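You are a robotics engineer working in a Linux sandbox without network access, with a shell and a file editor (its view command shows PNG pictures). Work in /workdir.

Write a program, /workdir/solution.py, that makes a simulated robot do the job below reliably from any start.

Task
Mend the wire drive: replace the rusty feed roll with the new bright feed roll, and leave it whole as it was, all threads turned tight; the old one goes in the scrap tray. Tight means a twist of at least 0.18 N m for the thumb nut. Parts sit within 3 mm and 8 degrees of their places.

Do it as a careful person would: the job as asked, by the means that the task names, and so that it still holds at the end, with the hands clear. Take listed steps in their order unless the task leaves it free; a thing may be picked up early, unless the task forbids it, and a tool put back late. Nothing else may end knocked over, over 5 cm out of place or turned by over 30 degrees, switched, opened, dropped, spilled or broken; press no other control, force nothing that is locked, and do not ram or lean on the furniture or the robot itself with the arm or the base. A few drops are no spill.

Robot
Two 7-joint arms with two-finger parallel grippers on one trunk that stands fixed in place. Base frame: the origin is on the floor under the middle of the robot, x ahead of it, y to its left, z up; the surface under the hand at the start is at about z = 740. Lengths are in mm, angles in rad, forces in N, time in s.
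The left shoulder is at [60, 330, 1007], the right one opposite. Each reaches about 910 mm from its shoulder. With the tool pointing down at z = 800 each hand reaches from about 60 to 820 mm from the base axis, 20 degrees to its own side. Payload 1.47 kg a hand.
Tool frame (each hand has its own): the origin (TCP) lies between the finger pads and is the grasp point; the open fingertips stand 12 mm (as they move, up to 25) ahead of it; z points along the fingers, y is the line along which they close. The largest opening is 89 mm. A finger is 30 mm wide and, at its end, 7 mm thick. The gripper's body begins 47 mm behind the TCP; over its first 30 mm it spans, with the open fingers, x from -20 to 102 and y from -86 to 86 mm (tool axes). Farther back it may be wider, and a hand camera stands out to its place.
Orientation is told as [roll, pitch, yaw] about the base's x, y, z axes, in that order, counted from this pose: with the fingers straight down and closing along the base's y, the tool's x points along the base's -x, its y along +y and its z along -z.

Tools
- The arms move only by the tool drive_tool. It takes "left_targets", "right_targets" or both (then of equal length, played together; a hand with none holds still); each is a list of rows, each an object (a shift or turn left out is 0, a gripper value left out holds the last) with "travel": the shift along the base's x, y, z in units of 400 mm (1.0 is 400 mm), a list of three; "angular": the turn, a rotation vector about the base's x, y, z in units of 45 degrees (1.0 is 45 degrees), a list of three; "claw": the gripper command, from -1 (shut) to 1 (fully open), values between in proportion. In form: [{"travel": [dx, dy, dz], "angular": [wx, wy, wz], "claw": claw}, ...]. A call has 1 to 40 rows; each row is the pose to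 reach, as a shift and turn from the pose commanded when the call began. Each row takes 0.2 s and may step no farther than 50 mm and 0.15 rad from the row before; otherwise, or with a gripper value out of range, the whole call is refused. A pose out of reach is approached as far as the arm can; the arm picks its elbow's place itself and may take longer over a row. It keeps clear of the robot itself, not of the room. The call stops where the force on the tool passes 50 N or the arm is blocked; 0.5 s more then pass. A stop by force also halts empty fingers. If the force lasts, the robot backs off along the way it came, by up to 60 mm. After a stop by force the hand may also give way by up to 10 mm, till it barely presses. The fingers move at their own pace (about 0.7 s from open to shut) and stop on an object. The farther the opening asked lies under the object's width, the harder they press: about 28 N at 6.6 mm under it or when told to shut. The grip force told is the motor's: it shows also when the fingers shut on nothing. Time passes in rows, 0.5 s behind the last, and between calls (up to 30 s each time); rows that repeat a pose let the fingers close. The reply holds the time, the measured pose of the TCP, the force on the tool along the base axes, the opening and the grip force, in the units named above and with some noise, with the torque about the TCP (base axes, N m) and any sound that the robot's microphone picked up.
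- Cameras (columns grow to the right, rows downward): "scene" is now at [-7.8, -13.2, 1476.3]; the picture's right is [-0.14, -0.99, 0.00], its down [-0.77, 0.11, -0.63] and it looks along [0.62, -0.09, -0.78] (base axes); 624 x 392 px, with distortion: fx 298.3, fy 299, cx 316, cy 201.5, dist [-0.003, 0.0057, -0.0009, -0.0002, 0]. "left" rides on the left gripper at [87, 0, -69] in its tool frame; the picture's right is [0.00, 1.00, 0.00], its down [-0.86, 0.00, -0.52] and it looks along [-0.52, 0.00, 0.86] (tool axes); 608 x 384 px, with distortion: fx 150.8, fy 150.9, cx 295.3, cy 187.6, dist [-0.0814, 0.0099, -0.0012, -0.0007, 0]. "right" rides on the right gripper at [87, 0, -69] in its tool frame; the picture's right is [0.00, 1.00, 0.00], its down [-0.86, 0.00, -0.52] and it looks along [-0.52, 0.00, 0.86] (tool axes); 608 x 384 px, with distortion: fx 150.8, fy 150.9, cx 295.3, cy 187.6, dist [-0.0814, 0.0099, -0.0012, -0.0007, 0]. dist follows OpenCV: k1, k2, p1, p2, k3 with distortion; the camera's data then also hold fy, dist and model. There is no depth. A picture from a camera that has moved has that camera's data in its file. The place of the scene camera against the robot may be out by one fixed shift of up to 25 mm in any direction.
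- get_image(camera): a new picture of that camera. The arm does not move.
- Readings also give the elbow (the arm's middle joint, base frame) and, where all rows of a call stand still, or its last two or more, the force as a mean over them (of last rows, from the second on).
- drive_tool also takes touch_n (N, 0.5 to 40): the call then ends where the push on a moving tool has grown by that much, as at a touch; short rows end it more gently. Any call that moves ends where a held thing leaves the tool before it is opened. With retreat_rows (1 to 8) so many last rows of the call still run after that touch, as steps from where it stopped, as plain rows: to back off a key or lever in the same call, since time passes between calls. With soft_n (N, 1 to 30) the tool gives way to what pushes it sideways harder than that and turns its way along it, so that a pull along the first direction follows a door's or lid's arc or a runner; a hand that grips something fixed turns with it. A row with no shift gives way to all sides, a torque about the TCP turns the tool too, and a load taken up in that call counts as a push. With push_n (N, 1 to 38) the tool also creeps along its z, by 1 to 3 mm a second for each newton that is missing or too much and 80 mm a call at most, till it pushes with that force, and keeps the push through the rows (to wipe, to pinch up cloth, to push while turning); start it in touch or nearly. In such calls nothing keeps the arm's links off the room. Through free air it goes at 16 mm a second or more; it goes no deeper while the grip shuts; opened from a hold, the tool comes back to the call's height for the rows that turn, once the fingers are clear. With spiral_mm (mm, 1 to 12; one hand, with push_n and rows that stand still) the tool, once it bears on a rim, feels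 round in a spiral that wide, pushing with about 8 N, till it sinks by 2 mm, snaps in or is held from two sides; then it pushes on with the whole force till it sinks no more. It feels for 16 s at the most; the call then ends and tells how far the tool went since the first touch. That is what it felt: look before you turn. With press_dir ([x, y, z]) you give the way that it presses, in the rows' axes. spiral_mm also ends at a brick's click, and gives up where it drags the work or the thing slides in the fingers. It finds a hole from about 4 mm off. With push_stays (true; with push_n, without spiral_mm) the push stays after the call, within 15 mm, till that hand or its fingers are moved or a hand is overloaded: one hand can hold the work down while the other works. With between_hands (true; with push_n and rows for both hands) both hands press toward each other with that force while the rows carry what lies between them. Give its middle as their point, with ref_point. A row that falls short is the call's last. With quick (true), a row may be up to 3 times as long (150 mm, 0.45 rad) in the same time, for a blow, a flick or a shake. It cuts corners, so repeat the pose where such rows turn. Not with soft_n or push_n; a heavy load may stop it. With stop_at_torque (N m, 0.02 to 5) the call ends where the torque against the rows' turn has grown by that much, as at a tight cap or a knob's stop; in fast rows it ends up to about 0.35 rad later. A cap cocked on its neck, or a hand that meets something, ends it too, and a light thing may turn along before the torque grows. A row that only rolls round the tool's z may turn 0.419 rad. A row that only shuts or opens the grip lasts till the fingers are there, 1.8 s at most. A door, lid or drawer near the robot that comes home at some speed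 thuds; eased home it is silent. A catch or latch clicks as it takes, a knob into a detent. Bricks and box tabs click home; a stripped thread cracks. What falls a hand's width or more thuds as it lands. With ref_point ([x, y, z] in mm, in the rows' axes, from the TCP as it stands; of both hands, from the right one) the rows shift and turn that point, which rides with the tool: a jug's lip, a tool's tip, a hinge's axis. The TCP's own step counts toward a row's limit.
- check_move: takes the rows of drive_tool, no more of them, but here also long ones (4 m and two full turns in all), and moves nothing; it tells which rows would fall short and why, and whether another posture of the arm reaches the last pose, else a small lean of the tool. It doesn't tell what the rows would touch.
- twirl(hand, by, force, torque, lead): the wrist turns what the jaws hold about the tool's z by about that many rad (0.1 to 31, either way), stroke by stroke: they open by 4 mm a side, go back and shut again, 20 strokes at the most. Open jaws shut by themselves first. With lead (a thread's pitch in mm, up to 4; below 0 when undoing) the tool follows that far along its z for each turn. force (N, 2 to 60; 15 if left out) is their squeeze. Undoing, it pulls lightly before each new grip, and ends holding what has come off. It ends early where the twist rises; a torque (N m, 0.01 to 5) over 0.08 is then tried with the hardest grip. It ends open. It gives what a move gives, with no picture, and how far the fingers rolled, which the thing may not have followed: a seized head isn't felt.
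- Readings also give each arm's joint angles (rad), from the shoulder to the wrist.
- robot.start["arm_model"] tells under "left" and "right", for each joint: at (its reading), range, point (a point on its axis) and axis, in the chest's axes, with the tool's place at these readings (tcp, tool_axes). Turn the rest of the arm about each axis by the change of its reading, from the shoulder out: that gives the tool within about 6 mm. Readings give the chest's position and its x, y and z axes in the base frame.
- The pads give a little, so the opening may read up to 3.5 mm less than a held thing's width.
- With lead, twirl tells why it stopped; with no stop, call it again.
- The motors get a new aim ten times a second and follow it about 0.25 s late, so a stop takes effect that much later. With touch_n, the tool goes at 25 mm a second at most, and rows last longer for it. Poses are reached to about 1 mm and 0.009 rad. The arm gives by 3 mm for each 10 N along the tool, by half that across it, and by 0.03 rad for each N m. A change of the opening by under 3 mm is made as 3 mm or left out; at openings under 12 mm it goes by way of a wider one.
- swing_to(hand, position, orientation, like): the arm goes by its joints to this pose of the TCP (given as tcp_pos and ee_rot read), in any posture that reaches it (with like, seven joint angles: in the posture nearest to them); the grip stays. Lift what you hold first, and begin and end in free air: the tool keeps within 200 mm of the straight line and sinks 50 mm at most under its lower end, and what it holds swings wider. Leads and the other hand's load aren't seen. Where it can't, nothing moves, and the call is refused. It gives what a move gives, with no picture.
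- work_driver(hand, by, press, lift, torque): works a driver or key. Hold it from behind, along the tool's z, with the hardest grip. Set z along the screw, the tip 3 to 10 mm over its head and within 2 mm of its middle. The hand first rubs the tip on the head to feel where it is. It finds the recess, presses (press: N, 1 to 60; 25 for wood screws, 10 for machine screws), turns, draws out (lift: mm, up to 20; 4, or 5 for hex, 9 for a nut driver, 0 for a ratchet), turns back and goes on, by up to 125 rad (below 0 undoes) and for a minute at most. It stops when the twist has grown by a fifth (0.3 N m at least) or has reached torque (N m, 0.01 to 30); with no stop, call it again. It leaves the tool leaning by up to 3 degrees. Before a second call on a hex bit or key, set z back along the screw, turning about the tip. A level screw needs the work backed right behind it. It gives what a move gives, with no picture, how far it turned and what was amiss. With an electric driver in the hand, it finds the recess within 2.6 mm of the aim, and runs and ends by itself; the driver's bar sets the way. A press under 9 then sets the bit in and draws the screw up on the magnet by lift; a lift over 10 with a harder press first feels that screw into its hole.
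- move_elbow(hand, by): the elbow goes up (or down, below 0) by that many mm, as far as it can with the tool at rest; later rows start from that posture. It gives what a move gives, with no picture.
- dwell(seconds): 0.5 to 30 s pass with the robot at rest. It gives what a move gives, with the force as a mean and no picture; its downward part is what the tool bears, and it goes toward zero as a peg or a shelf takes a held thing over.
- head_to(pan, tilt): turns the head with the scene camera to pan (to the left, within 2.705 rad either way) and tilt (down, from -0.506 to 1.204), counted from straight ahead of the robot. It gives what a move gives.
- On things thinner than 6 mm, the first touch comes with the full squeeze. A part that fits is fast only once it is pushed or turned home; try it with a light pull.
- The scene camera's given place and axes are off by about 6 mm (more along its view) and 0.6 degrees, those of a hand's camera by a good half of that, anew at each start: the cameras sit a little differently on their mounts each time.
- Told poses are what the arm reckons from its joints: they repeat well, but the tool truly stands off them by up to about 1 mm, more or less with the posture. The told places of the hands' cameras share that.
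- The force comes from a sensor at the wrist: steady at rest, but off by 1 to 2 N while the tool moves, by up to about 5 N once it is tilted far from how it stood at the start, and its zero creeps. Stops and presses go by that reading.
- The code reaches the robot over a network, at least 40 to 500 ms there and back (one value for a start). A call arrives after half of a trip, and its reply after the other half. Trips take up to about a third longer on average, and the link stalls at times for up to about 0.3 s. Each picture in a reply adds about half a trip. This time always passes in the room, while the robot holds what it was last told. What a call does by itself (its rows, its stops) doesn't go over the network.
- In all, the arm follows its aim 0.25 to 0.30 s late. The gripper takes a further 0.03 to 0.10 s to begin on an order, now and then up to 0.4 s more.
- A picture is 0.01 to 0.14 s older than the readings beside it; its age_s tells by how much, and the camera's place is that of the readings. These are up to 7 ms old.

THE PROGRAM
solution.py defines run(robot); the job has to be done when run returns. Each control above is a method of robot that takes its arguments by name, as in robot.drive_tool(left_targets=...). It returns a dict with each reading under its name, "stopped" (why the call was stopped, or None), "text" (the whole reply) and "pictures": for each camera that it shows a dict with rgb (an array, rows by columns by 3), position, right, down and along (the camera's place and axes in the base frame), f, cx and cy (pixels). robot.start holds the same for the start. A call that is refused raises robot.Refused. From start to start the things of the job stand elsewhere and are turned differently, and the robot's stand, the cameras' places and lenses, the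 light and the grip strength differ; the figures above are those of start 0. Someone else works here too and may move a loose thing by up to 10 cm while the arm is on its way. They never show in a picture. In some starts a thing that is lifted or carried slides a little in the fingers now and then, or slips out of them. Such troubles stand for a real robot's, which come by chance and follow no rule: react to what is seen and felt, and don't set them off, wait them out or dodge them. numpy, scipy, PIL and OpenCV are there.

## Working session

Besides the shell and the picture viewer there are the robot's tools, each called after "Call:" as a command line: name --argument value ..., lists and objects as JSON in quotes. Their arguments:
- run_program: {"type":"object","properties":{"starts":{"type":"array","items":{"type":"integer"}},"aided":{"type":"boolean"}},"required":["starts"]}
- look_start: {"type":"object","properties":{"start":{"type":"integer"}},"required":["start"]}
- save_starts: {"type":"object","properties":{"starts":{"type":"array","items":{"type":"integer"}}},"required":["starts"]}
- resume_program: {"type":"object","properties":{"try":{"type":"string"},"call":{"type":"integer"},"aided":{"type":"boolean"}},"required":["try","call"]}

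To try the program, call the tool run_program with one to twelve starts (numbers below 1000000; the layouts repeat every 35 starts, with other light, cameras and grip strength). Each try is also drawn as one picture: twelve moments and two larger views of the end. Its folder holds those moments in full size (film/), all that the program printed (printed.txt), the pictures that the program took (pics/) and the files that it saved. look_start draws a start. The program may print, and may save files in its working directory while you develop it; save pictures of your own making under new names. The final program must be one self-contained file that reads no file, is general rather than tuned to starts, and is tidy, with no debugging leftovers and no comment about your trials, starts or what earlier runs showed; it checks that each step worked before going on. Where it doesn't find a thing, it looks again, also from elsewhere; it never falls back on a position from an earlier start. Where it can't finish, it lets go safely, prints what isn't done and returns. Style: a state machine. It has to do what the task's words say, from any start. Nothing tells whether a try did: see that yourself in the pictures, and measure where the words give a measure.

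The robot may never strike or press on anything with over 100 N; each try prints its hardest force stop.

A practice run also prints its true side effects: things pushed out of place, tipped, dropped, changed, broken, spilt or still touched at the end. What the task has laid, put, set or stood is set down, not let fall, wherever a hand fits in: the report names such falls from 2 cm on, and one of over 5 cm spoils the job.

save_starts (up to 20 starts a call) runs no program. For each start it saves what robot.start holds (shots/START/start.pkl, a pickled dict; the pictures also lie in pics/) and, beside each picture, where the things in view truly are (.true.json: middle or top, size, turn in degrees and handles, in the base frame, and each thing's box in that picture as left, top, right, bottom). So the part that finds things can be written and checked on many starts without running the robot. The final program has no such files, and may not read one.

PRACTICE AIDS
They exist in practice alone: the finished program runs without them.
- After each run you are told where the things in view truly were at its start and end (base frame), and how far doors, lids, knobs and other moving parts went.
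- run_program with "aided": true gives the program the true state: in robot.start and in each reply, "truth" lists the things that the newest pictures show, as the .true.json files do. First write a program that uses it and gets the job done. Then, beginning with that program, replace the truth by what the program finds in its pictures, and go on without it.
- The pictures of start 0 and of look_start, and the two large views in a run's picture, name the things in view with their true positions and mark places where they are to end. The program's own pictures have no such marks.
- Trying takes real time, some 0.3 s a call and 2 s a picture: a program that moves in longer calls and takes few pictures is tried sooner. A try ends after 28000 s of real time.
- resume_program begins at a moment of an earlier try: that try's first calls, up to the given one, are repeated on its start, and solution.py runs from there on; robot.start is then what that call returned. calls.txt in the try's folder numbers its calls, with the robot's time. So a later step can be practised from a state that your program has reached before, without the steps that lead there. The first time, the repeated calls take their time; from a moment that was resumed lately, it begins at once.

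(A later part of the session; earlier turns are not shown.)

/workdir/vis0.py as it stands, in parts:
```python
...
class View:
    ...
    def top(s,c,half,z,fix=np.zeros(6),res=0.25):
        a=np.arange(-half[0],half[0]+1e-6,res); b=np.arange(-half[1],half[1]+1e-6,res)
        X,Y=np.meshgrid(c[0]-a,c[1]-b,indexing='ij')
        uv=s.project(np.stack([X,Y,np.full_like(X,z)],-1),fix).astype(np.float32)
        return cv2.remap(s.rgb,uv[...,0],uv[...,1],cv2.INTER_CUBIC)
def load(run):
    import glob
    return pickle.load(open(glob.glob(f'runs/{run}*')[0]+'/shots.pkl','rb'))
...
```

```bash
cd /workdir; d=$(ls -d runs/* | tail -1); echo $d; cat $d/printed.txt | cut -c1-230 | head -26; cat > t3.py <<'EOF'
from vis0 import *
S=load('013')
v=View(S[0]['pic']); im=np.clip(v.top((500,0),(700,1200),740,res=2.5),0,255).astype(np.uint8)[:,:,::-1].copy()
for a in range(-200,1201,100):
    r=int((1200-a)/2.5); cv2.putText(im,str(a),(0,r+4),0,.35,(0,255,255))
for a in range(-1200,1201,200):
    q=int((1200-a)/2.5); cv2.line(im,(q,0),(q,12),(0,255,255)); cv2.putText(im,str(a),(q-10,24),0,.35,(0,255,255))
o=np.zeros((561+392,961,3),np.uint8); o[:561]=im; o[561:,:624]=S[0]['pic']['rgb'][:,:,::-1]
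cv2.imwrite('v/a.png',o)
EOF
python3 t3.py
```

```text
runs/013_start12
swing t 5.0 p [329.7, 329.7, 1080.2] [-0.003, 0.002, 1.571] F [-0.2, 0.1, 0.1] T [-0.02, -0.02, 0.0] w 88.9 g 0.1 
[1.021, -0.956, -0.579, 2.29, -0.468, 1.703, -0.979] [-27.0, 527.1, 1212.1]
swing t 7.6 p [329.5, -329.9, 1080.0] [0.001, -0.002, -1.574] F [0.1, 0.3, 0.1] T [-0.05, 0.03, 0.0] w 88.9 g 0.0 
[1.019, -0.955, -0.578, 2.29, -0.469, 1.705, -0.976] [-27.0, -527.0, 1212.2]
go [610. 200. 940.] t 11.3 p [610.4, 200.1, 939.3] [0.009, 0.0, 0.002] F [0.1, 0.1, -0.1] T [-0.02, 0.01, 0.0] w 54.9 g 0.0 
[2.407, -0.829, -1.77, 1.625, -0.833, 1.393, -2.398] [259.9, 441.1, 1197.0]
go [610.  200.  898.5] t 13.7 p [610.0, 199.9, 898.2] [0.007, -0.002, 0.003] F [0.1, 0.0, -0.1] T [0.0, 0.01, 0.0] w 54.9 g 0.1 
grip0 t 14.9 p [610.1, 200.3, 898.4] [0.002, -0.005, 0.004] F [0.0, 0.8, -0.1] T [0.04, 0.01, 0.22] w 31.8 g 28.0 
go [610.  200.  899.5] t 17.1 p [610.1, 200.4, 898.4] [0.002, -0.005, 0.004] F [0.8, -1.0, -2.5] T [0.05, -0.02, 0.26] w 31.8 g 27.6 
go [610. 200. 901.] t 18.4 p [610.5, 200.5, 903.4] [0.0, -0.007, 0.002] F [-2.0, 0.9, 0.0] T [-0.03, -0.04, 0.07] w 31.8 g 27.5 heard: pop
go [610.  200.  902.5] t 19.8 p [610.4, 200.3, 903.1] [0.002, -0.005, 0.002] F [-0.5, -0.1, -1.1] T [0.04, 0.03, 0.03] w 31.8 g 28.2 
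go [610. 200. 904.] t 21.9 p [610.4, 200.3, 903.1] [0.002, -0.005, 0.002] F [-0.1, 0.1, -0.8] T [0.0, -0.01, 0.0] w 31.8 g 28.5 
go [610. 200. 930.] t 23.9 p [610.1, 200.1, 930.4] [0.002, -0.005, 0.0] F [0.2, -0.1, -1.1] T [0.03, 0.03, 0.0] w 31.8 g 28.2 
probe 0 0 [610.2, 200.2, 899.5] [-0.4, 0.3, 0.5] True 31.8 []
probe 1.5 0 [611.0, 200.2, 909.7] [-0.4, 0.3, -0.9] True 31.8 []
probe 2.5 0 [613.1, 199.3, 913.2] [0.6, -0.2, 0.0] True 31.8 []
probe 4 0 [614.4, 200.4, 913.2] [0.0, 0.2, 0.3] True 31.8 []
probe 0 1.5 [609.8, 201.1, 899.6] [0.1, -0.5, 0.1] True 31.8 []
probe 0 2.5 [609.6, 201.4, 906.4] [1.6, -2.8, -1.3] True 31.8 []
probe 0 4 [610.6, 205.7, 913.1] [0.5, -0.2, -0.5] True 31.8 []
probe 0 0 [609.4, 199.6, 913.1] [0.3, -0.2, -0.1] True 31.8 []
probe 0 0 [610.5, 200.1, 912.9] [0.9, 0.7, -1.3] True 31.8 []
go [614. 202. 927.] t 66.3 p [613.4, 202.2, 926.5] [-0.002, 0.007, 0.009] F [0.2, -0.1, -0.8] T [0.03, 0.04, 0.01] w 31.8 g 28.1 
go [614. 202. 895.] t 68.3 p [614.2, 202.4, 913.2] [0.0, 0.005, 0.009] F [0.1, -0.6, -0.2] T [0.11, 0.03, 0.01] w 31.8 g 27.9 stopped in row 7 (left hand): the force on the tool changed by as much as was asked; the commanded pose 
go [614.2 202.4 913.2] t 73.6 p [610.8, 201.4, 899.7] [-0.003, -0.002, 0.003] F [-0.6, -0.3, 0.3] T [0.02, -0.01, 0.0] w 31.8 g 28.0 the left tool went since the first touch: [-3.6, -1.1, -13.2] | stopped in row 4 (left hand): it 
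   T finger guard [610.0, 201.0, 867.0] -90.0 0 [841.0, 892.0]
```

View /workdir/v/a.png

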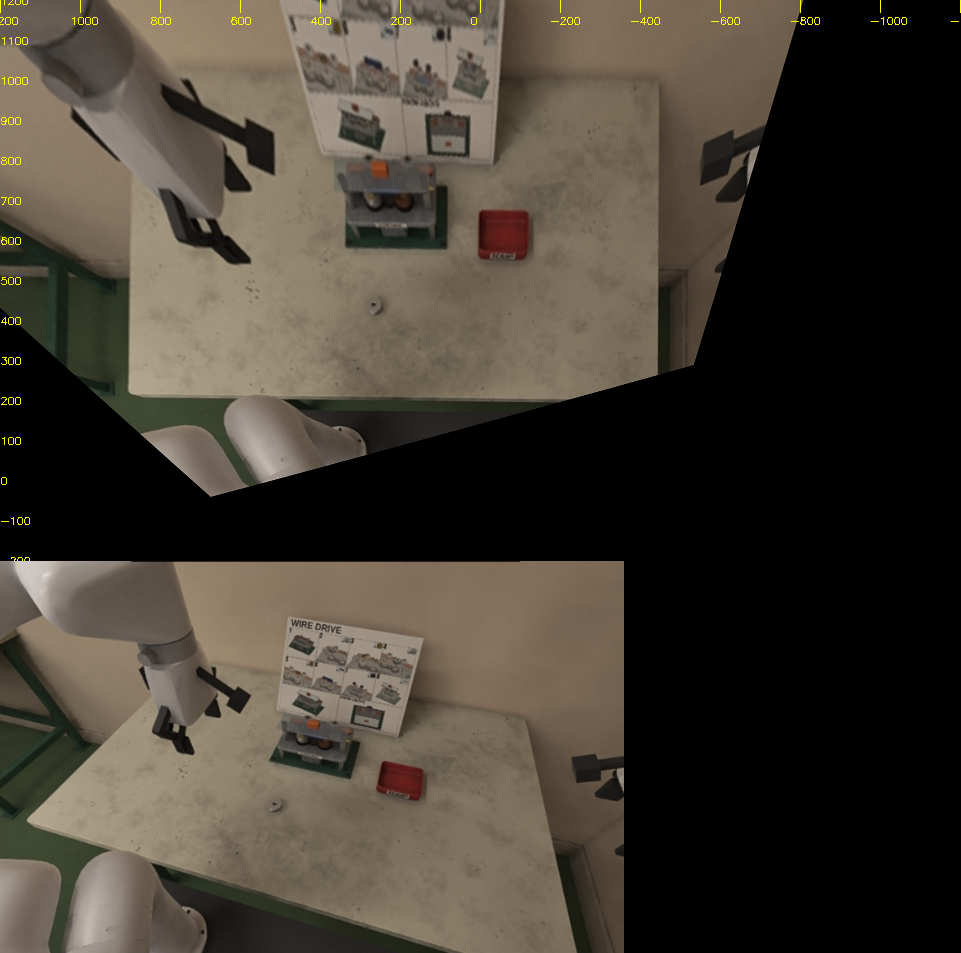

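```bash
cd /workdir && ls && cat lib.py && cat vis0.py && cat t1.py && cat show.py
```

```text
__pycache__
fix0.npy
lib.py
pics
runs
shots
show.py
solution.py
start0
t1.py
t2.py
t3.py
v
vis0.py
import numpy as np, cv2, pickle
from scipy.spatial.transform import Rotation as Rot
np.set_printoptions(precision=2,suppress=True,linewidth=200)
R0=np.diag([-1.,1,-1])
def rotm(rpy): return Rot.from_euler('xyz',rpy).as_matrix()@R0
def yawm(y): return rotm([0,0,y])
def rpy_of(R): return Rot.from_matrix(R@R0.T).as_euler('xyz')
def claw(w): return float(np.clip(w/88.8*2-1,-1,1))
STD=('clock','left_','right_','chest ','head pan')
class Bot:
    def __init__(s,robot):
        s.r=robot; s.last=robot.start; s.shots=[]; s.cmd={}; s.truth=robot.start.get('truth')
        if 'left_tcp_pos' not in s.last: s.call('dwell',seconds=0.5)
        for h in ('left','right'): s.sync(h)
    def sync(s,h): s.cmd[h]=s.pose(h)
    def pose(s,h):
        return np.array(s.last[h+'_tcp_pos'],float), rotm(s.last[h+'_ee_rot'])
    def call(s,name,**k):
        r=getattr(s.r,name)(**k)
        if 'left_tcp_pos' in r: s.last=r
        if 'truth' in r: s.truth=r['truth']
        s.reply=r
        return r
    def rows(s,h,p,R=None,step=40,astep=0.14,claw=None,hold=0):
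        p0,Ra=s.cmd[h]
        d=np.array(p,float)-p0
        w=np.zeros(3) if R is None else Rot.from_matrix(R@Ra.T).as_rotvec()
        n=int(max(1,np.ceil(np.linalg.norm(d)/step),np.ceil(np.linalg.norm(w)/astep)))
        rows=[dict(travel=list(d*(i+1)/n/400),angular=list(w*(i+1)/n/(np.pi/4))) for i in range(n)]
        rows+= [dict(rows[-1]) for _ in range(hold)]
        if claw is not None:
            for r in rows: r['claw']=claw
        return rows
    def go(s,h,p,R=None,step=40,astep=0.14,claw=None,hold=0,quiet=False,**k):
        r=s.call('drive_tool',**{h+'_targets':s.rows(h,p,R,step,astep,claw,hold)},**k)
        R=s.cmd[h][1] if R is None else R
        if r['stopped'] or 'push_n' in k or 'soft_n' in k: s.sync(h)
        else: s.cmd[h]=(np.array(p,float),R)
        if not quiet or r['stopped']: s.show(h,'go %s'%np.array(p,float))
        return r
    def show(s,h,tag=''):
        r=s.last
        ex=[l for l in r['text'].split('\n') if not l.startswith(STD) and 'joints allow' not in l]
        print(tag,'t',r['clock'],'p',r[h+'_tcp_pos'],r[h+'_ee_rot'],'F',r[h+'_wrist_force'],'T',r[h+'_ft_torque'],'w',r[h+'_width'],'g',r[h+'_grip_force'],' | '.join(ex)[:330])
    def snap(s,cam,name=None):
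        r=s.call('get_image',camera=cam)
        s.shots.append(dict(name=name,cam=cam,pic=r['pictures'][cam],truth=r.get('truth'),read={k:v for k,v in s.last.items() if k not in('pictures','truth')}))
        return r['pictures'][cam]
    def save(s,fn='shots.pkl'):
        pickle.dump(s.shots,open(fn,'wb'))
    def grip(s,h,w,n=1):
        r=s.call('drive_tool',**{h+'_targets':[dict(claw=claw(w))]*n}); s.show(h,'grip%g'%w); return r
    def twirl(s,h,**k):
        r=s.call('twirl',hand=h,**k); s.sync(h); s.show(h,'twirl %s'%k); return r
    def tr(s,*names):
        for o in s.truth:
            if not names or any(n in o['name'] for n in names): print('   T',o['name'],o.get('centre'),o['yaw'],o.get('tilt'),o.get('foot_top_z'))
def roll(b,h,ang,dz=0,astep=0.41,pre=[],post=[],**k):
    """turn about the base z by ang"""
    n=int(np.ceil(abs(ang)/astep))
    rows=[dict(claw=c) for c in pre]
    rows+=[dict(travel=[0,0,dz*(i+1)/n/400],angular=[0,0,ang*(i+1)/n/(np.pi/4)]) for i in range(n)]
    rows+=[dict(rows[-1],claw=c) for c in post]
    r=b.call('drive_tool',**{h+'_targets':rows},**k)
    p,R=b.cmd[h]
    if r['stopped'] or 'push_n' in k: b.sync(h)
    else: b.cmd[h]=(p+[0,0,dz],Rot.from_rotvec([0,0,ang]).as_matrix()@R)
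    b.show(h,'roll %.2f j7 %.2f'%(ang,r[h+'_joint angles'][6]))
    return r
def setdown(b,h,xy,z,w,R=None):
    p,_=b.cmd[h]
    b.go(h,[*xy,p[2]],R,quiet=True)
    b.go(h,[*xy,z+10],quiet=True)
    b.go(h,[*xy,z-8],step=2,touch_n=3)
    b.grip(h,w)
    b.go(h,[*xy,z+50],quiet=True); b.snap(h)
    b.go(h,[*xy,920],quiet=True)
def row(d=(0,0,0),a=0,c=None):
    r=dict(travel=[float(x)/400 for x in d],angular=[0,0,float(a)/(np.pi/4)])
    if c is not None: r['claw']=c
    return r
def j7(b,h): return b.last[h+'_joint angles'][6]
def unscrew(b,h,first_slow=False):
    for i in range(12):
        if first_slow and i==0:
            b.grip(h,0)
            for k in range(6): roll(b,h,0.03,post=[-1,-1])
            roll(b,h,5.3,1.1)
        else: roll(b,h,5.5,5.5/6.283*1.25,pre=[-1])
        if i>=5:
            b.go(h,b.cmd[h][0]+[0,0,3],hold=2)
            F=b.last[h+'_wrist_force'][2]
            if F>-2: break
            b.go(h,b.cmd[h][0]-[0,0,3],quiet=True)
        roll(b,h,-5.5,pre=[claw(38)])
def probe(b,h,x,y,ztop,zend,offs,R=None,**k):
    for dx,dy in offs:
        b.go(h,[x+dx,y+dy,ztop+5],R,quiet=True)
        b.go(h,[x+dx,y+dy,zend],step=3,touch_n=5,quiet=True) if 0 else None
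        r=b.call('drive_tool',**{h+'_targets':b.rows(h,[x+dx,y+dy,zend],step=3)},touch_n=5)
        if r['stopped']: b.sync(h)
        else: b.cmd[h]=(np.array([x+dx,y+dy,zend],float),b.cmd[h][1])
        print('probe',dx,dy,r[h+'_tcp_pos'],r[h+'_wrist_force'],bool(r['stopped']),r[h+'_width'],[l for l in r['text'].split('\n') if 'heard' in l])
        b.go(h,[*b.cmd[h][0][:2],ztop+5],step=10,quiet=True)
def pick(b,h,xy,z,w,R):
    b.go(h,[*xy,920],R,claw=claw(w),quiet=True)
    b.go(h,[*xy,z+15],quiet=True)
    b.go(h,[*xy,z],touch_n=5,quiet=True)
    b.grip(h,0)
    b.go(h,[*xy,920],quiet=True)
import numpy as np, cv2, pickle
from scipy.spatial.transform import Rotation as Rot
from scipy.optimize import least_squares
np.set_printoptions(precision=3,suppress=True,linewidth=200)
class View:
    def __init__(s,pic):
        s.rgb=pic['rgb'].astype(np.float32); s.pos=np.array(pic['position'],float)
        s.axes=np.array([pic['right'],pic['down'],pic['along']],float)
        s.f=np.array([pic['f'],pic['fy']]); s.c=np.array([pic['cx'],pic['cy']]); s.dist=np.array(pic['dist'])
    def project(s,P,fix=np.zeros(6)):
        q=((P-s.pos)@s.axes.T-fix[:3])@Rot.from_rotvec(fix[3:]).as_matrix()
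        x,y=q[...,0]/q[...,2],q[...,1]/q[...,2]; r=x*x+y*y; k1,k2,p1,p2,k3=s.dist
        g=1+r*(k1+r*(k2+r*k3))
        return np.stack([x*g+2*p1*x*y+p2*(r+2*x*x),y*g+p1*(r+2*y*y)+2*p2*x*y],-1)*s.f+s.c
    def top(s,c,half,z,fix=np.zeros(6),res=0.25):
        a=np.arange(-half[0],half[0]+1e-6,res); b=np.arange(-half[1],half[1]+1e-6,res)
        X,Y=np.meshgrid(c[0]-a,c[1]-b,indexing='ij')
        uv=s.project(np.stack([X,Y,np.full_like(X,z)],-1),fix).astype(np.float32)
        return cv2.remap(s.rgb,uv[...,0],uv[...,1],cv2.INTER_CUBIC)
def load(run):
    import glob
    return pickle.load(open(glob.glob(f'runs/{run}*')[0]+'/shots.pkl','rb'))
def rrect(a,b,r,n=2.0):
    """outline points and normals of a rounded rectangle"""
    P=[];N=[]
    for k,(sx,sy) in enumerate(((1,1),(-1,1),(-1,-1),(1,-1))):
        t=(np.arange(m:=max(1,int(r*1.57/n)))+.5)/m*np.pi/2+k*np.pi/2
        u=np.c_[np.cos(t),np.sin(t)]; P.append([sx*(a/2-r),sy*(b/2-r)]+r*u); N.append(u)
    for ax,(l,w) in enumerate(((b,a),(a,b))):
        m=int((l-2*r)/n)
        for sg in (1,-1):
            p=np.zeros((m,2)); p[:,ax]=sg*w/2; p[:,1-ax]=((np.arange(m)+.5)/max(m,1)-.5)*(l-2*r)
            u=np.zeros((m,2)); u[:,ax]=sg; P.append(p); N.append(u)
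    return np.vstack(P),np.vstack(N)
TINT=dict(green=(-1,1,0),orange=(1,-1,0),blue=(-1,0,1),brass=(.5,.5,-1),dark=(-1/3,-1/3,-1/3),light=(1/3,1/3,1/3),steel=(-.5,-.5,1))
def prep(s):
    v=View(s['pic']); h=s['cam']
    v.tcp=np.array(s['read'][h+'_tcp_pos']); v.R=Rot.from_euler('xyz',s['read'][h+'_ee_rot']).as_matrix()@np.diag([-1.,1,-1]); v.w=s['read'][h+'_width']
    px=v.rgb[:280:4,::4].reshape(-1,3); px=px[px.sum(1)>np.percentile(px.sum(1),50)]
    v.white=np.median(px,0); v.n=v.rgb/v.white
    return v
def hits(o,P,lo,hi):
    d=P-o; d=np.where(abs(d)<1e-9,1e-9,d)
    a,b=(np.array(lo)-o)/d,(np.array(hi)-o)/d
    t0=np.minimum(a,b).max(-1); t1=np.maximum(a,b).min(-1)
    return (t0<t1)&(t0<1)&(t1>0)
def seen(v,P):
    uv=v.project(P); q=(P-v.pos)@v.axes.T
    ok=(q[:,2]>20)&(np.hypot(q[:,0],q[:,1])<2.0*q[:,2])&(uv[:,0]>10)&(uv[:,0]<597)&(uv[:,1]>10)&(uv[:,1]<298)
    o=(v.pos-v.tcp)@v.R; T=(P-v.tcp)@v.R; T[:,1]=abs(T[:,1]); o[1]=0
    tip=np.interp(v.w,[20,37,55,70,89],[25.2,24.5,22.2,18.8,12.1])
    ok&=~hits(o,T,(-18,v.w/2-3,-60),(18,v.w/2+16,tip+4))
    ok&=~hits(o,T,(-18,v.w/2,-60),(18,95,tip-35))
    return ok
def edges(v,P,N,tint,fix,reach):
    uv=v.project(P,fix); t=v.project(P+np.c_[-N[:,1],N[:,0],0*N[:,0]],fix)-uv
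    t/=np.linalg.norm(t,axis=1)[:,None]; n=np.c_[t[:,1],-t[:,0]]
    n*=np.sign(((v.project(P+np.c_[N,0*N[:,0]],fix)-uv)*n).sum(1))[:,None]
    s=np.arange(-reach-1.5,reach+1.51,.25)
    g=(uv[:,None]+s[None,:,None]*n[:,None]).astype(np.float32)
    ch=cv2.GaussianBlur(v.n@np.float32(TINT[tint]),(0,0),.6)
    pr=cv2.remap(ch,g[...,0],g[...,1],cv2.INTER_CUBIC)
    d=pr[:,:-6]-pr[:,6:]; s=s[3:-3]
    k=d[:,1:-1].argmax(1)+1; i=np.arange(len(k)); a,b,c=d[i,k-1],d[i,k],d[i,k+1]
    ok=(b>=a)&(b>=c)&(b>0.04)
    off=s[k]+.25*np.clip(.5*(a-c)/np.minimum(a-2*b+c,-1e-9),-1,1)
    return uv+off[:,None]*n,n,ok
def fit(views,model,x0,prior,reaches=(7,4,2,1.5),verbose=True,blocks=lambda x:[]):
    """x[:6] camera fix; model(x,k)-> list of (centre,yaw,(a,b,r),z0,z1,tint)"""
    x=np.array(x0,float); base={}
    def pts(x,k,j,sel):
        c,yaw,sh,z0,z1,t=model(x,k)[j]
        if (k,j) not in base: base[k,j]=(rrect(*sh),sh)
        (P,N),sh0=base[k,j]
        core=np.array(sh0[:2])/2-sh0[2]; core1=np.array(sh[:2])/2-sh[2]
        P=(P-N*sh0[2])*np.where(core>0.01,core1/np.maximum(core,.01),1)+N*sh[2]
        M=np.array([[np.cos(yaw),np.sin(yaw)],[-np.sin(yaw),np.cos(yaw)]])
        P=P@M+c; N=N@M
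        if sel is None: sel=((views[k].pos[:2]-P)*N).sum(1)>0
        return np.c_[P,np.where(sel,z0,z1)],N,sel
    for reach in reaches:
        obs=[]
        for k,v in enumerate(views):
            for j,m in enumerate(model(x,k)):
                P,N,sel=pts(x,k,j,None)
                e,n,ok=edges(v,P,N,m[5],x[:6],reach); ok&=seen(v,P)
                for lo,hi in blocks(x): ok&=~(hits(v.pos,P,lo,hi)&(P[:,2]<lo[2]))
                obs.append((k,j,sel,ok,e,n))
        def parts(x): return [((views[k].project(pts(x,k,j,sel)[0],x[:6])-e)*n).sum(1)[ok] for k,j,sel,ok,e,n in obs]
        x=least_squares(lambda x:np.concatenate(parts(x)+[(x-x0)/prior]),x,loss='cauchy',f_scale=max(.3,reach/6),x_scale=np.minimum(prior,np.where(np.array(prior)<.2,.01,1))).x
    if verbose:
        for (k,j,*_),r in zip(obs,parts(x)):
            if len(r): print(f'[{k},{j}] n{len(r)} {np.median(r):.2f}/{np.median(abs(r)):.2f}',end='  ')
        print()
    return x,obs
def draw(views,obs,fn,sc=3,box=(150,60,440,300)):
    ims=[]
    for k,v in enumerate(views):
        im=cv2.resize(v.rgb[box[1]:box[3],box[0]:box[2],::-1].astype(np.uint8),None,fx=sc,fy=sc,interpolation=cv2.INTER_CUBIC)
        for kk,j,sel,ok,e,n in obs:
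            if kk==k:
                for p in e[ok]: cv2.circle(im,tuple(np.round((p-box[:2]+.5)*sc-.5).astype(int)),1,(0,255,255),-1)
        ims.append(im[::-1,::-1])
    while len(ims)%2: ims.append(ims[0]*0)
    cv2.imwrite(fn,np.vstack([np.hstack(ims[i:i+2]) for i in range(0,len(ims),2)]))
from vis0 import *
import vis0
vis0.TINT['plate']=(-1,0,0)
S=load('009'); S5=load('005'); S4=load('004')
L=[('guard',S4[0]),('guard',S4[1]),('guard',S5[9]),('guard',S4[5]),('nuts',S5[19]),('nuts',S5[21]),('bridge',S[1]),('bridge',S[5]),('bridge',S[6]),('none',S[18]),('none',S[20]),('none',S4[7]),('guard',S4[2]),('none',S[3]),('none',S[21]),('guard',S5[10])]
V=[prep(s) for _,s in L]
c=np.array([618.,50])
def model(x,k):
    kind=L[k][0]
    m=[(c+[x[6],0],0,(x[7],x[8],2),740,x[9],'plate')]
    if kind=='guard': m.append((c+[x[10],0],0,(x[11],x[14],2),x[12],x[15],'orange'))
    if kind=='bridge': m.append((c,0,(24+x[16],90+x[16],12+x[16]/2),836,845,'blue'))
    if kind=='nuts': m+=[(c+[0,s],0,(x[13],x[13],x[13]/2),x[17],860,'dark') for s in(-33,33)]
    return m
x0=np.array([0,0,0,0,0,0,23,154,250,744,-8,14,871,26.5,32,889.5,0,849])
x,obs=fit(V,model,x0,np.array([5,5,5,.01,.01,.01,30,30,30,2,3,5,5,2,1,1,1,2]),reaches=(6,3,2,1.5,1.5),blocks=lambda x:[((570,-55,786),(712,155,801))])
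print(x)
np.save('fix0.npy',x[:6])
import sys,glob,cv2,numpy as np
# usage: show.py run out scale cols idx[:x0,y0,x1,y1] ...
run=glob.glob(f'runs/{sys.argv[1]}*')[0]
fs=sorted(glob.glob(run+'/pics/*.png'))
sc=float(sys.argv[3]); cols=int(sys.argv[4]); ims=[]
for a in sys.argv[5:]:
    i,*c=a.split(':')
    f=[f for f in fs if f.split('/')[-1].startswith(i.zfill(3))][0]
    im=cv2.imread(f)
    if c:
        x0,y0,x1,y1=map(int,c[0].split(',')); im=im[y0:y1,x0:x1]
    if 'scene' not in f: im=im[::-1,::-1]
    im=cv2.resize(im,None,fx=sc,fy=sc,interpolation=cv2.INTER_CUBIC)
    cv2.putText(im,i,(5,20),0,.7,(0,255,255),2)
    ims.append(im)
H=max(i.shape[0] for i in ims); W=max(i.shape[1] for i in ims)
rows=-(-len(ims)//cols); o=np.zeros((H*rows,W*cols,3),np.uint8)
for k,im in enumerate(ims): o[k//cols*H:k//cols*H+im.shape[0],k%cols*W:k%cols*W+im.shape[1]]=im
cv2.imwrite('v/'+sys.argv[2]+'.png',o)
```

```bash
cd /workdir && cat solution.py; ls runs; ls runs/013_start12; cat shots/0/pics/*scene*.true.json | head -120
```

```text
import sys; sys.path.insert(0,'/workdir')
from lib import *
def run(robot):
    b=Bot(robot)
    LIKE=[1.4,-0.6,-0.8,2.1,-0.4,1.55,-1.2]
    for h,s in (('left',1),('right',-1)):
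        b.call('swing_to',hand=h,position=[330,330*s,1080],orientation=[0,0,s*np.pi/2],like=LIKE); b.sync(h); b.show(h,'swing'); print(b.last[h+'_joint angles'],b.last[h+'_elbow'])
    b.snap('scene'); b.snap('right'); b.tr('leaf')
    h='left'; D=yawm(0); x,y=610,200
    b.go(h,[x,y,940],D,claw=claw(55)); print(b.last[h+'_joint angles'],b.last[h+'_elbow'])
    b.go(h,[x,y,898.5],D,touch_n=5)
    b.grip(h,0)
    for k in range(4): b.go(h,[x,y,899.5+k*1.5],hold=2)
    b.go(h,[x,y,930],D,step=5)
    probe(b,h,x,y,922,895,[(0,0),(1.5,0),(2.5,0),(4,0),(0,1.5),(0,2.5),(0,4)])
    probe(b,h,x,y,922,895,[(0,0)],yawm(.02))
    probe(b,h,x,y,922,895,[(0,0)],yawm(.04))
    b.go(h,[x+4,y+2,927],D)
    b.go(h,[x+4,y+2,895],step=3,touch_n=3)
    b.go(h,b.cmd[h][0],hold=3,push_n=6,spiral_mm=5)
    b.snap(h); b.tr('guard')
    for n in (5,10,15,20):
        b.go(h,b.cmd[h][0]-[0,0,10],step=1.5,touch_n=n)
    b.snap(h); b.tr('guard')
    p=b.cmd[h][0]
    for k in range(4): b.go(h,p+[0,0,k],hold=2)
    b.save()
003_start0
004_start0
005_start0
006_start0
007_start0
008_start0
009_start0
010_start0
011_start0
012_start0
013_start12
calls.txt
film
film.png
pics
printed.txt
shots.pkl
solution.py
{"time_s": 0.0, "things": [{"name": "bright feed roll", "centre": [618.0, 83.0, 817.0], "size": [37.0, 37.0, 14.0], "yaw": -90.0, "tilt": 0, "foot_top_z": [810.0, 824.0], "box": [249, 171, 263, 180]}, {"name": "bright feed roll", "centre": [487.0, 140.0, 747.0], "size": [37.0, 37.0, 14.0], "yaw": -28.0, "tilt": 0, "foot_top_z": [740.0, 754.0], "box": [235, 220, 248, 233]}, {"name": "axle bridge", "centre": [618.0, 50.0, 841.0], "size": [90.0, 24.0, 9.0], "yaw": -90.0, "tilt": 0, "foot_top_z": [836.0, 845.0], "box": [251, 164, 282, 173]}, {"name": "thumb nut", "centre": [618.0, 83.0, 853.0], "size":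 [27.0, 27.0, 15.0], "yaw": -90.0, "tilt": 0, "foot_top_z": [845.0, 860.0], "box": [249, 161, 259, 170]}, {"name": "thumb nut", "centre": [618.0, 17.0, 853.0], "size": [27.0, 27.0, 15.0], "yaw": -90.0, "tilt": 0, "foot_top_z": [845.0, 860.0], "box": [272, 159, 282, 168]}, {"name": "finger guard", "centre": [610.0, 50.0, 865.0], "size": [192.0, 64.0, 50.0], "yaw": -90.0, "tilt": 0, "foot_top_z": [840.0, 890.0], "box": [231, 152, 300, 174]}, {"name": "rusty feed roll", "centre": [618.0, 17.0, 817.0], "size": [37.0, 37.0, 14.0], "yaw": -90.0, "tilt": 0, "foot_top_z": [810.0, 824.0], "box": [272, 167, 285, 178]}, {"name": "scrap", "top": [588.0, -210.0, 744.0], "size": [114.0, 94.0], "yaw": -90.0}, {"name": "scrap tray", "centre": [588.0, -210.0, 755.0], "size": [120.0, 100.0, 30.0], "yaw": -90.0, "tilt": 0, "foot_top_z": [740.0, 770.0], "box": [332, 169, 375, 201]}]}
```

View /workdir/start0/pics/000_scene.png

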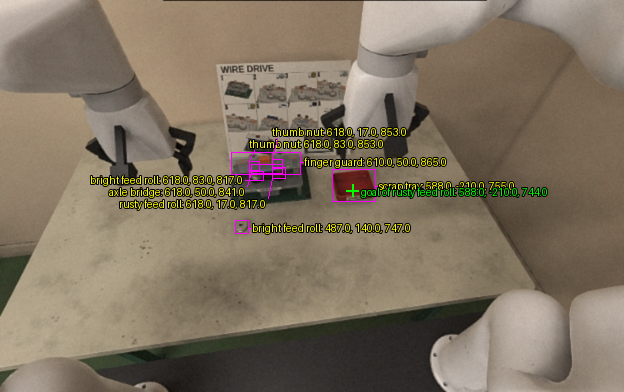

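```bash
cd /workdir && cat runs/013_start12/printed.txt | cut -c1-260; python3 show.py 009 a 1.3 2 0 2 6 10 18 21; python3 - <<'E'
import json,glob
for n in range(35):
    f=glob.glob(f'shots/{n}/pics/*scene*.true.json')[0]
    T=json.load(open(f))['things']
    print(n,[(t['name'][:12],t.get('centre')) for t in T if t['name'] in('scrap tray','axle bridge') or (t['name'].startswith('bright') and t['centre'][2]<760)])
E
```

```text
swing t 5.0 p [329.7, 329.7, 1080.2] [-0.003, 0.002, 1.571] F [-0.2, 0.1, 0.1] T [-0.02, -0.02, 0.0] w 88.9 g 0.1 
[1.021, -0.956, -0.579, 2.29, -0.468, 1.703, -0.979] [-27.0, 527.1, 1212.1]
swing t 7.6 p [329.5, -329.9, 1080.0] [0.001, -0.002, -1.574] F [0.1, 0.3, 0.1] T [-0.05, 0.03, 0.0] w 88.9 g 0.0 
[1.019, -0.955, -0.578, 2.29, -0.469, 1.705, -0.976] [-27.0, -527.0, 1212.2]
go [610. 200. 940.] t 11.3 p [610.4, 200.1, 939.3] [0.009, 0.0, 0.002] F [0.1, 0.1, -0.1] T [-0.02, 0.01, 0.0] w 54.9 g 0.0 
[2.407, -0.829, -1.77, 1.625, -0.833, 1.393, -2.398] [259.9, 441.1, 1197.0]
go [610.  200.  898.5] t 13.7 p [610.0, 199.9, 898.2] [0.007, -0.002, 0.003] F [0.1, 0.0, -0.1] T [0.0, 0.01, 0.0] w 54.9 g 0.1 
grip0 t 14.9 p [610.1, 200.3, 898.4] [0.002, -0.005, 0.004] F [0.0, 0.8, -0.1] T [0.04, 0.01, 0.22] w 31.8 g 28.0 
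go [610.  200.  899.5] t 17.1 p [610.1, 200.4, 898.4] [0.002, -0.005, 0.004] F [0.8, -1.0, -2.5] T [0.05, -0.02, 0.26] w 31.8 g 27.6 
go [610. 200. 901.] t 18.4 p [610.5, 200.5, 903.4] [0.0, -0.007, 0.002] F [-2.0, 0.9, 0.0] T [-0.03, -0.04, 0.07] w 31.8 g 27.5 heard: pop
go [610.  200.  902.5] t 19.8 p [610.4, 200.3, 903.1] [0.002, -0.005, 0.002] F [-0.5, -0.1, -1.1] T [0.04, 0.03, 0.03] w 31.8 g 28.2 
go [610. 200. 904.] t 21.9 p [610.4, 200.3, 903.1] [0.002, -0.005, 0.002] F [-0.1, 0.1, -0.8] T [0.0, -0.01, 0.0] w 31.8 g 28.5 
go [610. 200. 930.] t 23.9 p [610.1, 200.1, 930.4] [0.002, -0.005, 0.0] F [0.2, -0.1, -1.1] T [0.03, 0.03, 0.0] w 31.8 g 28.2 
probe 0 0 [610.2, 200.2, 899.5] [-0.4, 0.3, 0.5] True 31.8 []
probe 1.5 0 [611.0, 200.2, 909.7] [-0.4, 0.3, -0.9] True 31.8 []
probe 2.5 0 [613.1, 199.3, 913.2] [0.6, -0.2, 0.0] True 31.8 []
probe 4 0 [614.4, 200.4, 913.2] [0.0, 0.2, 0.3] True 31.8 []
probe 0 1.5 [609.8, 201.1, 899.6] [0.1, -0.5, 0.1] True 31.8 []
probe 0 2.5 [609.6, 201.4, 906.4] [1.6, -2.8, -1.3] True 31.8 []
probe 0 4 [610.6, 205.7, 913.1] [0.5, -0.2, -0.5] True 31.8 []
probe 0 0 [609.4, 199.6, 913.1] [0.3, -0.2, -0.1] True 31.8 []
probe 0 0 [610.5, 200.1, 912.9] [0.9, 0.7, -1.3] True 31.8 []
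go [614. 202. 927.] t 66.3 p [613.4, 202.2, 926.5] [-0.002, 0.007, 0.009] F [0.2, -0.1, -0.8] T [0.03, 0.04, 0.01] w 31.8 g 28.1 
go [614. 202. 895.] t 68.3 p [614.2, 202.4, 913.2] [0.0, 0.005, 0.009] F [0.1, -0.6, -0.2] T [0.11, 0.03, 0.01] w 31.8 g 27.9 stopped in row 7 (left hand): the force on the tool changed by as much as was asked; the commanded pose now lies on the row's line, as
go [614.2 202.4 913.2] t 73.6 p [610.8, 201.4, 899.7] [-0.003, -0.002, 0.003] F [-0.6, -0.3, 0.3] T [0.02, -0.01, 0.0] w 31.8 g 28.0 the left tool went since the first touch: [-3.6, -1.1, -13.2] | stopped in row 4 (left hand): it sank and bears again, or is he
   T finger guard [610.0, 201.0, 867.0] -90.0 0 [841.0, 892.0]
go [610.8 201.4 889.7] t 75.5 p [610.7, 201.1, 899.6] [-0.002, -0.004, 0.003] F [-0.2, 0.2, 0.7] T [0.09, -0.03, 0.01] w 31.8 g 27.7 stopped in row 4 (left hand): the force on the tool changed by as much as was asked; the commanded pose now lies on the row's l
go [610.7 201.1 889.6] t 77.3 p [610.5, 200.6, 899.5] [-0.002, -0.004, 0.003] F [-0.2, 0.3, 1.1] T [0.1, -0.08, 0.0] w 31.8 g 27.9 stopped in row 6 (left hand): the force on the tool changed by as much as was asked; the commanded pose now lies on the row's lin
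go [610.5 200.6 889.5] t 79.6 p [610.4, 200.4, 899.3] [0.002, -0.007, 0.002] F [-0.9, 0.3, 1.0] T [0.04, -0.01, 0.01] w 31.8 g 28.1 stopped in row 7 (left hand): the force on the tool changed by as much as was asked; the commanded pose now lies on the row's li
go [610.4 200.4 889.3] t 81.7 p [610.6, 200.3, 899.1] [0.002, -0.005, 0.002] F [-5.7, 3.1, 16.9] T [0.17, 0.08, 0.0] w 31.8 g 27.7 
   T finger guard [610.0, 200.0, 866.0] -90.0 0 [841.0, 891.0]
go [610.4 200.4 889.3] t 83.4 p [610.6, 200.3, 899.0] [0.002, -0.005, 0.002] F [-5.6, 3.0, 16.7] T [0.13, 0.1, 0.0] w 31.8 g 27.8 
go [610.4 200.4 890.3] t 84.8 p [610.6, 200.3, 899.1] [0.002, -0.005, 0.002] F [-5.2, 2.5, 15.2] T [0.18, 0.06, 0.01] w 31.8 g 27.9 
go [610.4 200.4 891.3] t 86.2 p [610.6, 200.4, 899.1] [0.0, -0.005, 0.002] F [-4.5, 2.0, 13.4] T [0.19, 0.03, 0.02] w 31.8 g 27.7 
go [610.4 200.4 892.3] t 87.5 p [610.6, 200.4, 899.1] [0.0, -0.005, 0.002] F [-3.9, 1.8, 11.8] T [0.15, -0.01, 0.01] w 31.8 g 27.7 
0 [('bright feed ', [487.0, 140.0, 747.0]), ('axle bridge', [618.0, 50.0, 841.0]), ('scrap tray', [588.0, -210.0, 755.0])]
1 [('bright feed ', [485.0, 234.0, 747.0]), ('axle bridge', [668.0, 100.0, 841.0]), ('scrap tray', [638.0, -160.0, 755.0])]
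2 [('bright feed ', [504.0, 161.0, 747.0]), ('axle bridge', [668.0, 50.0, 841.0])]
3 [('bright feed ', [528.0, -116.0, 747.0]), ('axle bridge', [668.0, -50.0, 841.0])]
4 [('bright feed ', [535.0, 220.0, 747.0]), ('axle bridge', [618.0, 0.0, 841.0]), ('scrap tray', [588.0, -260.0, 755.0])]
5 [('bright feed ', [586.0, 296.0, 747.0]), ('axle bridge', [618.0, 100.0, 841.0]), ('scrap tray', [588.0, -160.0, 755.0])]
6 [('bright feed ', [434.0, 241.0, 747.0]), ('axle bridge', [618.0, 50.0, 841.0]), ('scrap tray', [588.0, -210.0, 755.0])]
7 [('bright feed ', [684.0, 318.0, 747.0]), ('axle bridge', [668.0, 50.0, 841.0])]
8 [('bright feed ', [430.0, 257.0, 747.0]), ('axle bridge', [618.0, 100.0, 841.0]), ('scrap tray', [588.0, -160.0, 755.0])]
9 [('bright feed ', [594.0, 242.0, 747.0]), ('axle bridge', [668.0, 50.0, 841.0]), ('scrap tray', [638.0, -210.0, 755.0])]
10 [('bright feed ', [675.0, 124.0, 747.0]), ('axle bridge', [668.0, -100.0, 841.0])]
11 [('bright feed ', [469.0, 103.0, 747.0]), ('axle bridge', [618.0, 50.0, 841.0]), ('scrap tray', [588.0, -210.0, 755.0])]
12 [('bright feed ', [417.0, 251.0, 747.0]), ('axle bridge', [618.0, 200.0, 841.0]), ('scrap tray', [588.0, -60.0, 755.0])]
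13 [('bright feed ', [448.0, 251.0, 747.0]), ('axle bridge', [618.0, 100.0, 841.0]), ('scrap tray', [588.0, -160.0, 755.0])]
14 [('bright feed ', [756.0, 187.0, 747.0]), ('axle bridge', [668.0, -50.0, 841.0]), ('scrap tray', [638.0, -310.0, 755.0])]
15 [('bright feed ', [606.0, 234.0, 747.0]), ('axle bridge', [618.0, 0.0, 841.0]), ('scrap tray', [588.0, -260.0, 755.0])]
16 [('bright feed ', [542.0, 90.0, 747.0]), ('axle bridge', [668.0, -50.0, 841.0])]
17 [('bright feed ', [477.0, 75.0, 747.0]), ('axle bridge', [618.0, 0.0, 841.0]), ('scrap tray', [588.0, -260.0, 755.0])]
18 [('bright feed ', [554.0, 239.0, 747.0]), ('axle bridge', [668.0, 50.0, 841.0])]
19 [('bright feed ', [525.0, 244.0, 747.0]), ('axle bridge', [618.0, 0.0, 841.0])]
20 [('bright feed ', [616.0, 207.0, 747.0]), ('axle bridge', [618.0, 0.0, 841.0])]
21 [('bright feed ', [630.0, 234.0, 747.0]), ('axle bridge', [618.0, 0.0, 841.0]), ('scrap tray', [588.0, -260.0, 755.0])]
22 [('bright feed ', [507.0, 57.0, 747.0]), ('axle bridge', [618.0, 100.0, 841.0]), ('scrap tray', [588.0, -160.0, 755.0])]
23 [('bright feed ', [520.0, 252.0, 747.0]), ('axle bridge', [618.0, 100.0, 841.0]), ('scrap tray', [588.0, -160.0, 755.0])]
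24 [('bright feed ', [585.0, 99.0, 747.0]), ('axle bridge', [668.0, 50.0, 841.0])]
25 [('bright feed ', [475.0, 178.0, 747.0]), ('axle bridge', [668.0, 150.0, 841.0])]
26 [('bright feed ', [438.0, 113.0, 747.0]), ('axle bridge', [618.0, 100.0, 841.0]), ('scrap tray', [588.0, -160.0, 755.0])]
27 [('bright feed ', [653.0, 105.0, 747.0]), ('axle bridge', [668.0, -100.0, 841.0])]
28 [('bright feed ', [642.0, 312.0, 747.0]), ('axle bridge', [668.0, 50.0, 841.0])]
29 [('bright feed ', [511.0, 188.0, 747.0]), ('axle bridge', [618.0, 0.0, 841.0]), ('scrap tray', [588.0, -260.0, 755.0])]
30 [('bright feed ', [597.0, 271.0, 747.0]), ('axle bridge', [618.0, 50.0, 841.0]), ('scrap tray', [588.0, -210.0, 755.0])]
31 [('bright feed ', [584.0, 241.0, 747.0]), ('axle bridge', [668.0, 50.0, 841.0])]
32 [('bright feed ', [525.0, -83.0, 747.0]), ('axle bridge', [668.0, -50.0, 841.0])]
33 [('bright feed ', [445.0, -163.0, 747.0]), ('axle bridge', [618.0, -50.0, 841.0]), ('scrap tray', [588.0, -310.0, 755.0])]
34 [('bright feed ', [628.0, 186.0, 747.0]), ('axle bridge', [618.0, 0.0, 841.0])]Traceback (most recent call last):
  File "/workdir/show.py", line 8, in <module>
    f=[f for f in fs if f.split('/')[-1].startswith(i.zfill(3))][0]
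      ~~~~~~~~~~~~~~~~~~~~~~~~~~~~~~~~~~~~~~~~~~~~~~~~~~~~~~~~~~^^^
IndexError: list index out of range
```

```bash
cd /workdir && ls runs/009_start0/pics | head -60; python3 - <<'E'
from vis0 import *
S=load('009')
ims=[]
for i in (0,2,6,9,10,13,18,21):
    s=S[i]; print(i,s['read']['left_tcp_pos'],s['read']['left_ee_rot'],s['read']['left_width'])
    im=s['pic']['rgb'][::-1,::-1,::-1].copy(); cv2.putText(im,str(i),(5,20),0,.7,(0,255,255),2); ims.append(im)
cv2.imwrite('v/a.png',np.vstack([np.hstack(ims[i:i+2]) for i in range(0,8,2)]))
E
```

```text
000_left.json
000_left.png
000_right.json
000_right.png
000_scene.json
000_scene.png
012_left.json
012_left.png
052_left.json
052_left.png
061_left.json
061_left.png
091_left.json
091_left.png
099_left.json
099_left.png
102_left.json
102_left.png
105_left.json
105_left.png
108_left.json
108_left.png
110_left.json
110_left.png
118_left.json
118_left.png
122_left.json
122_left.png
125_left.json
125_left.png
127_left.json
127_left.png
135_left.json
135_left.png
139_left.json
139_left.png
142_left.json
142_left.png
144_left.json
144_left.png
152_left.json
152_left.png
155_left.json
155_left.png
157_left.json
157_left.png
160_left.json
160_left.png
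163_left.json
163_left.png
166_left.json
166_left.png
169_left.json
169_left.png
0 [400.1, 299.3, 848.8] [0.0, -0.004, 0.0] 50.2
2 [499.5, 299.6, 819.0] [-0.004, -0.003, -0.002] 44.9
6 [618.0, 50.3, 900.1] [0.004, -0.004, 1.572] 40.3
9 [640.0, 300.7, 815.2] [0.002, 0.0, 1.572] 41.6
10 [617.4, 16.7, 899.2] [0.004, 0.0, 1.572] 35.6
13 [499.7, 230.9, 817.3] [0.002, 0.002, 1.572] 39.9
18 [617.5, 16.7, 899.9] [0.0, 0.0, 1.571] 88.8
21 [487.0, 140.5, 799.7] [0.0, -0.005, 1.571] 54.8
```

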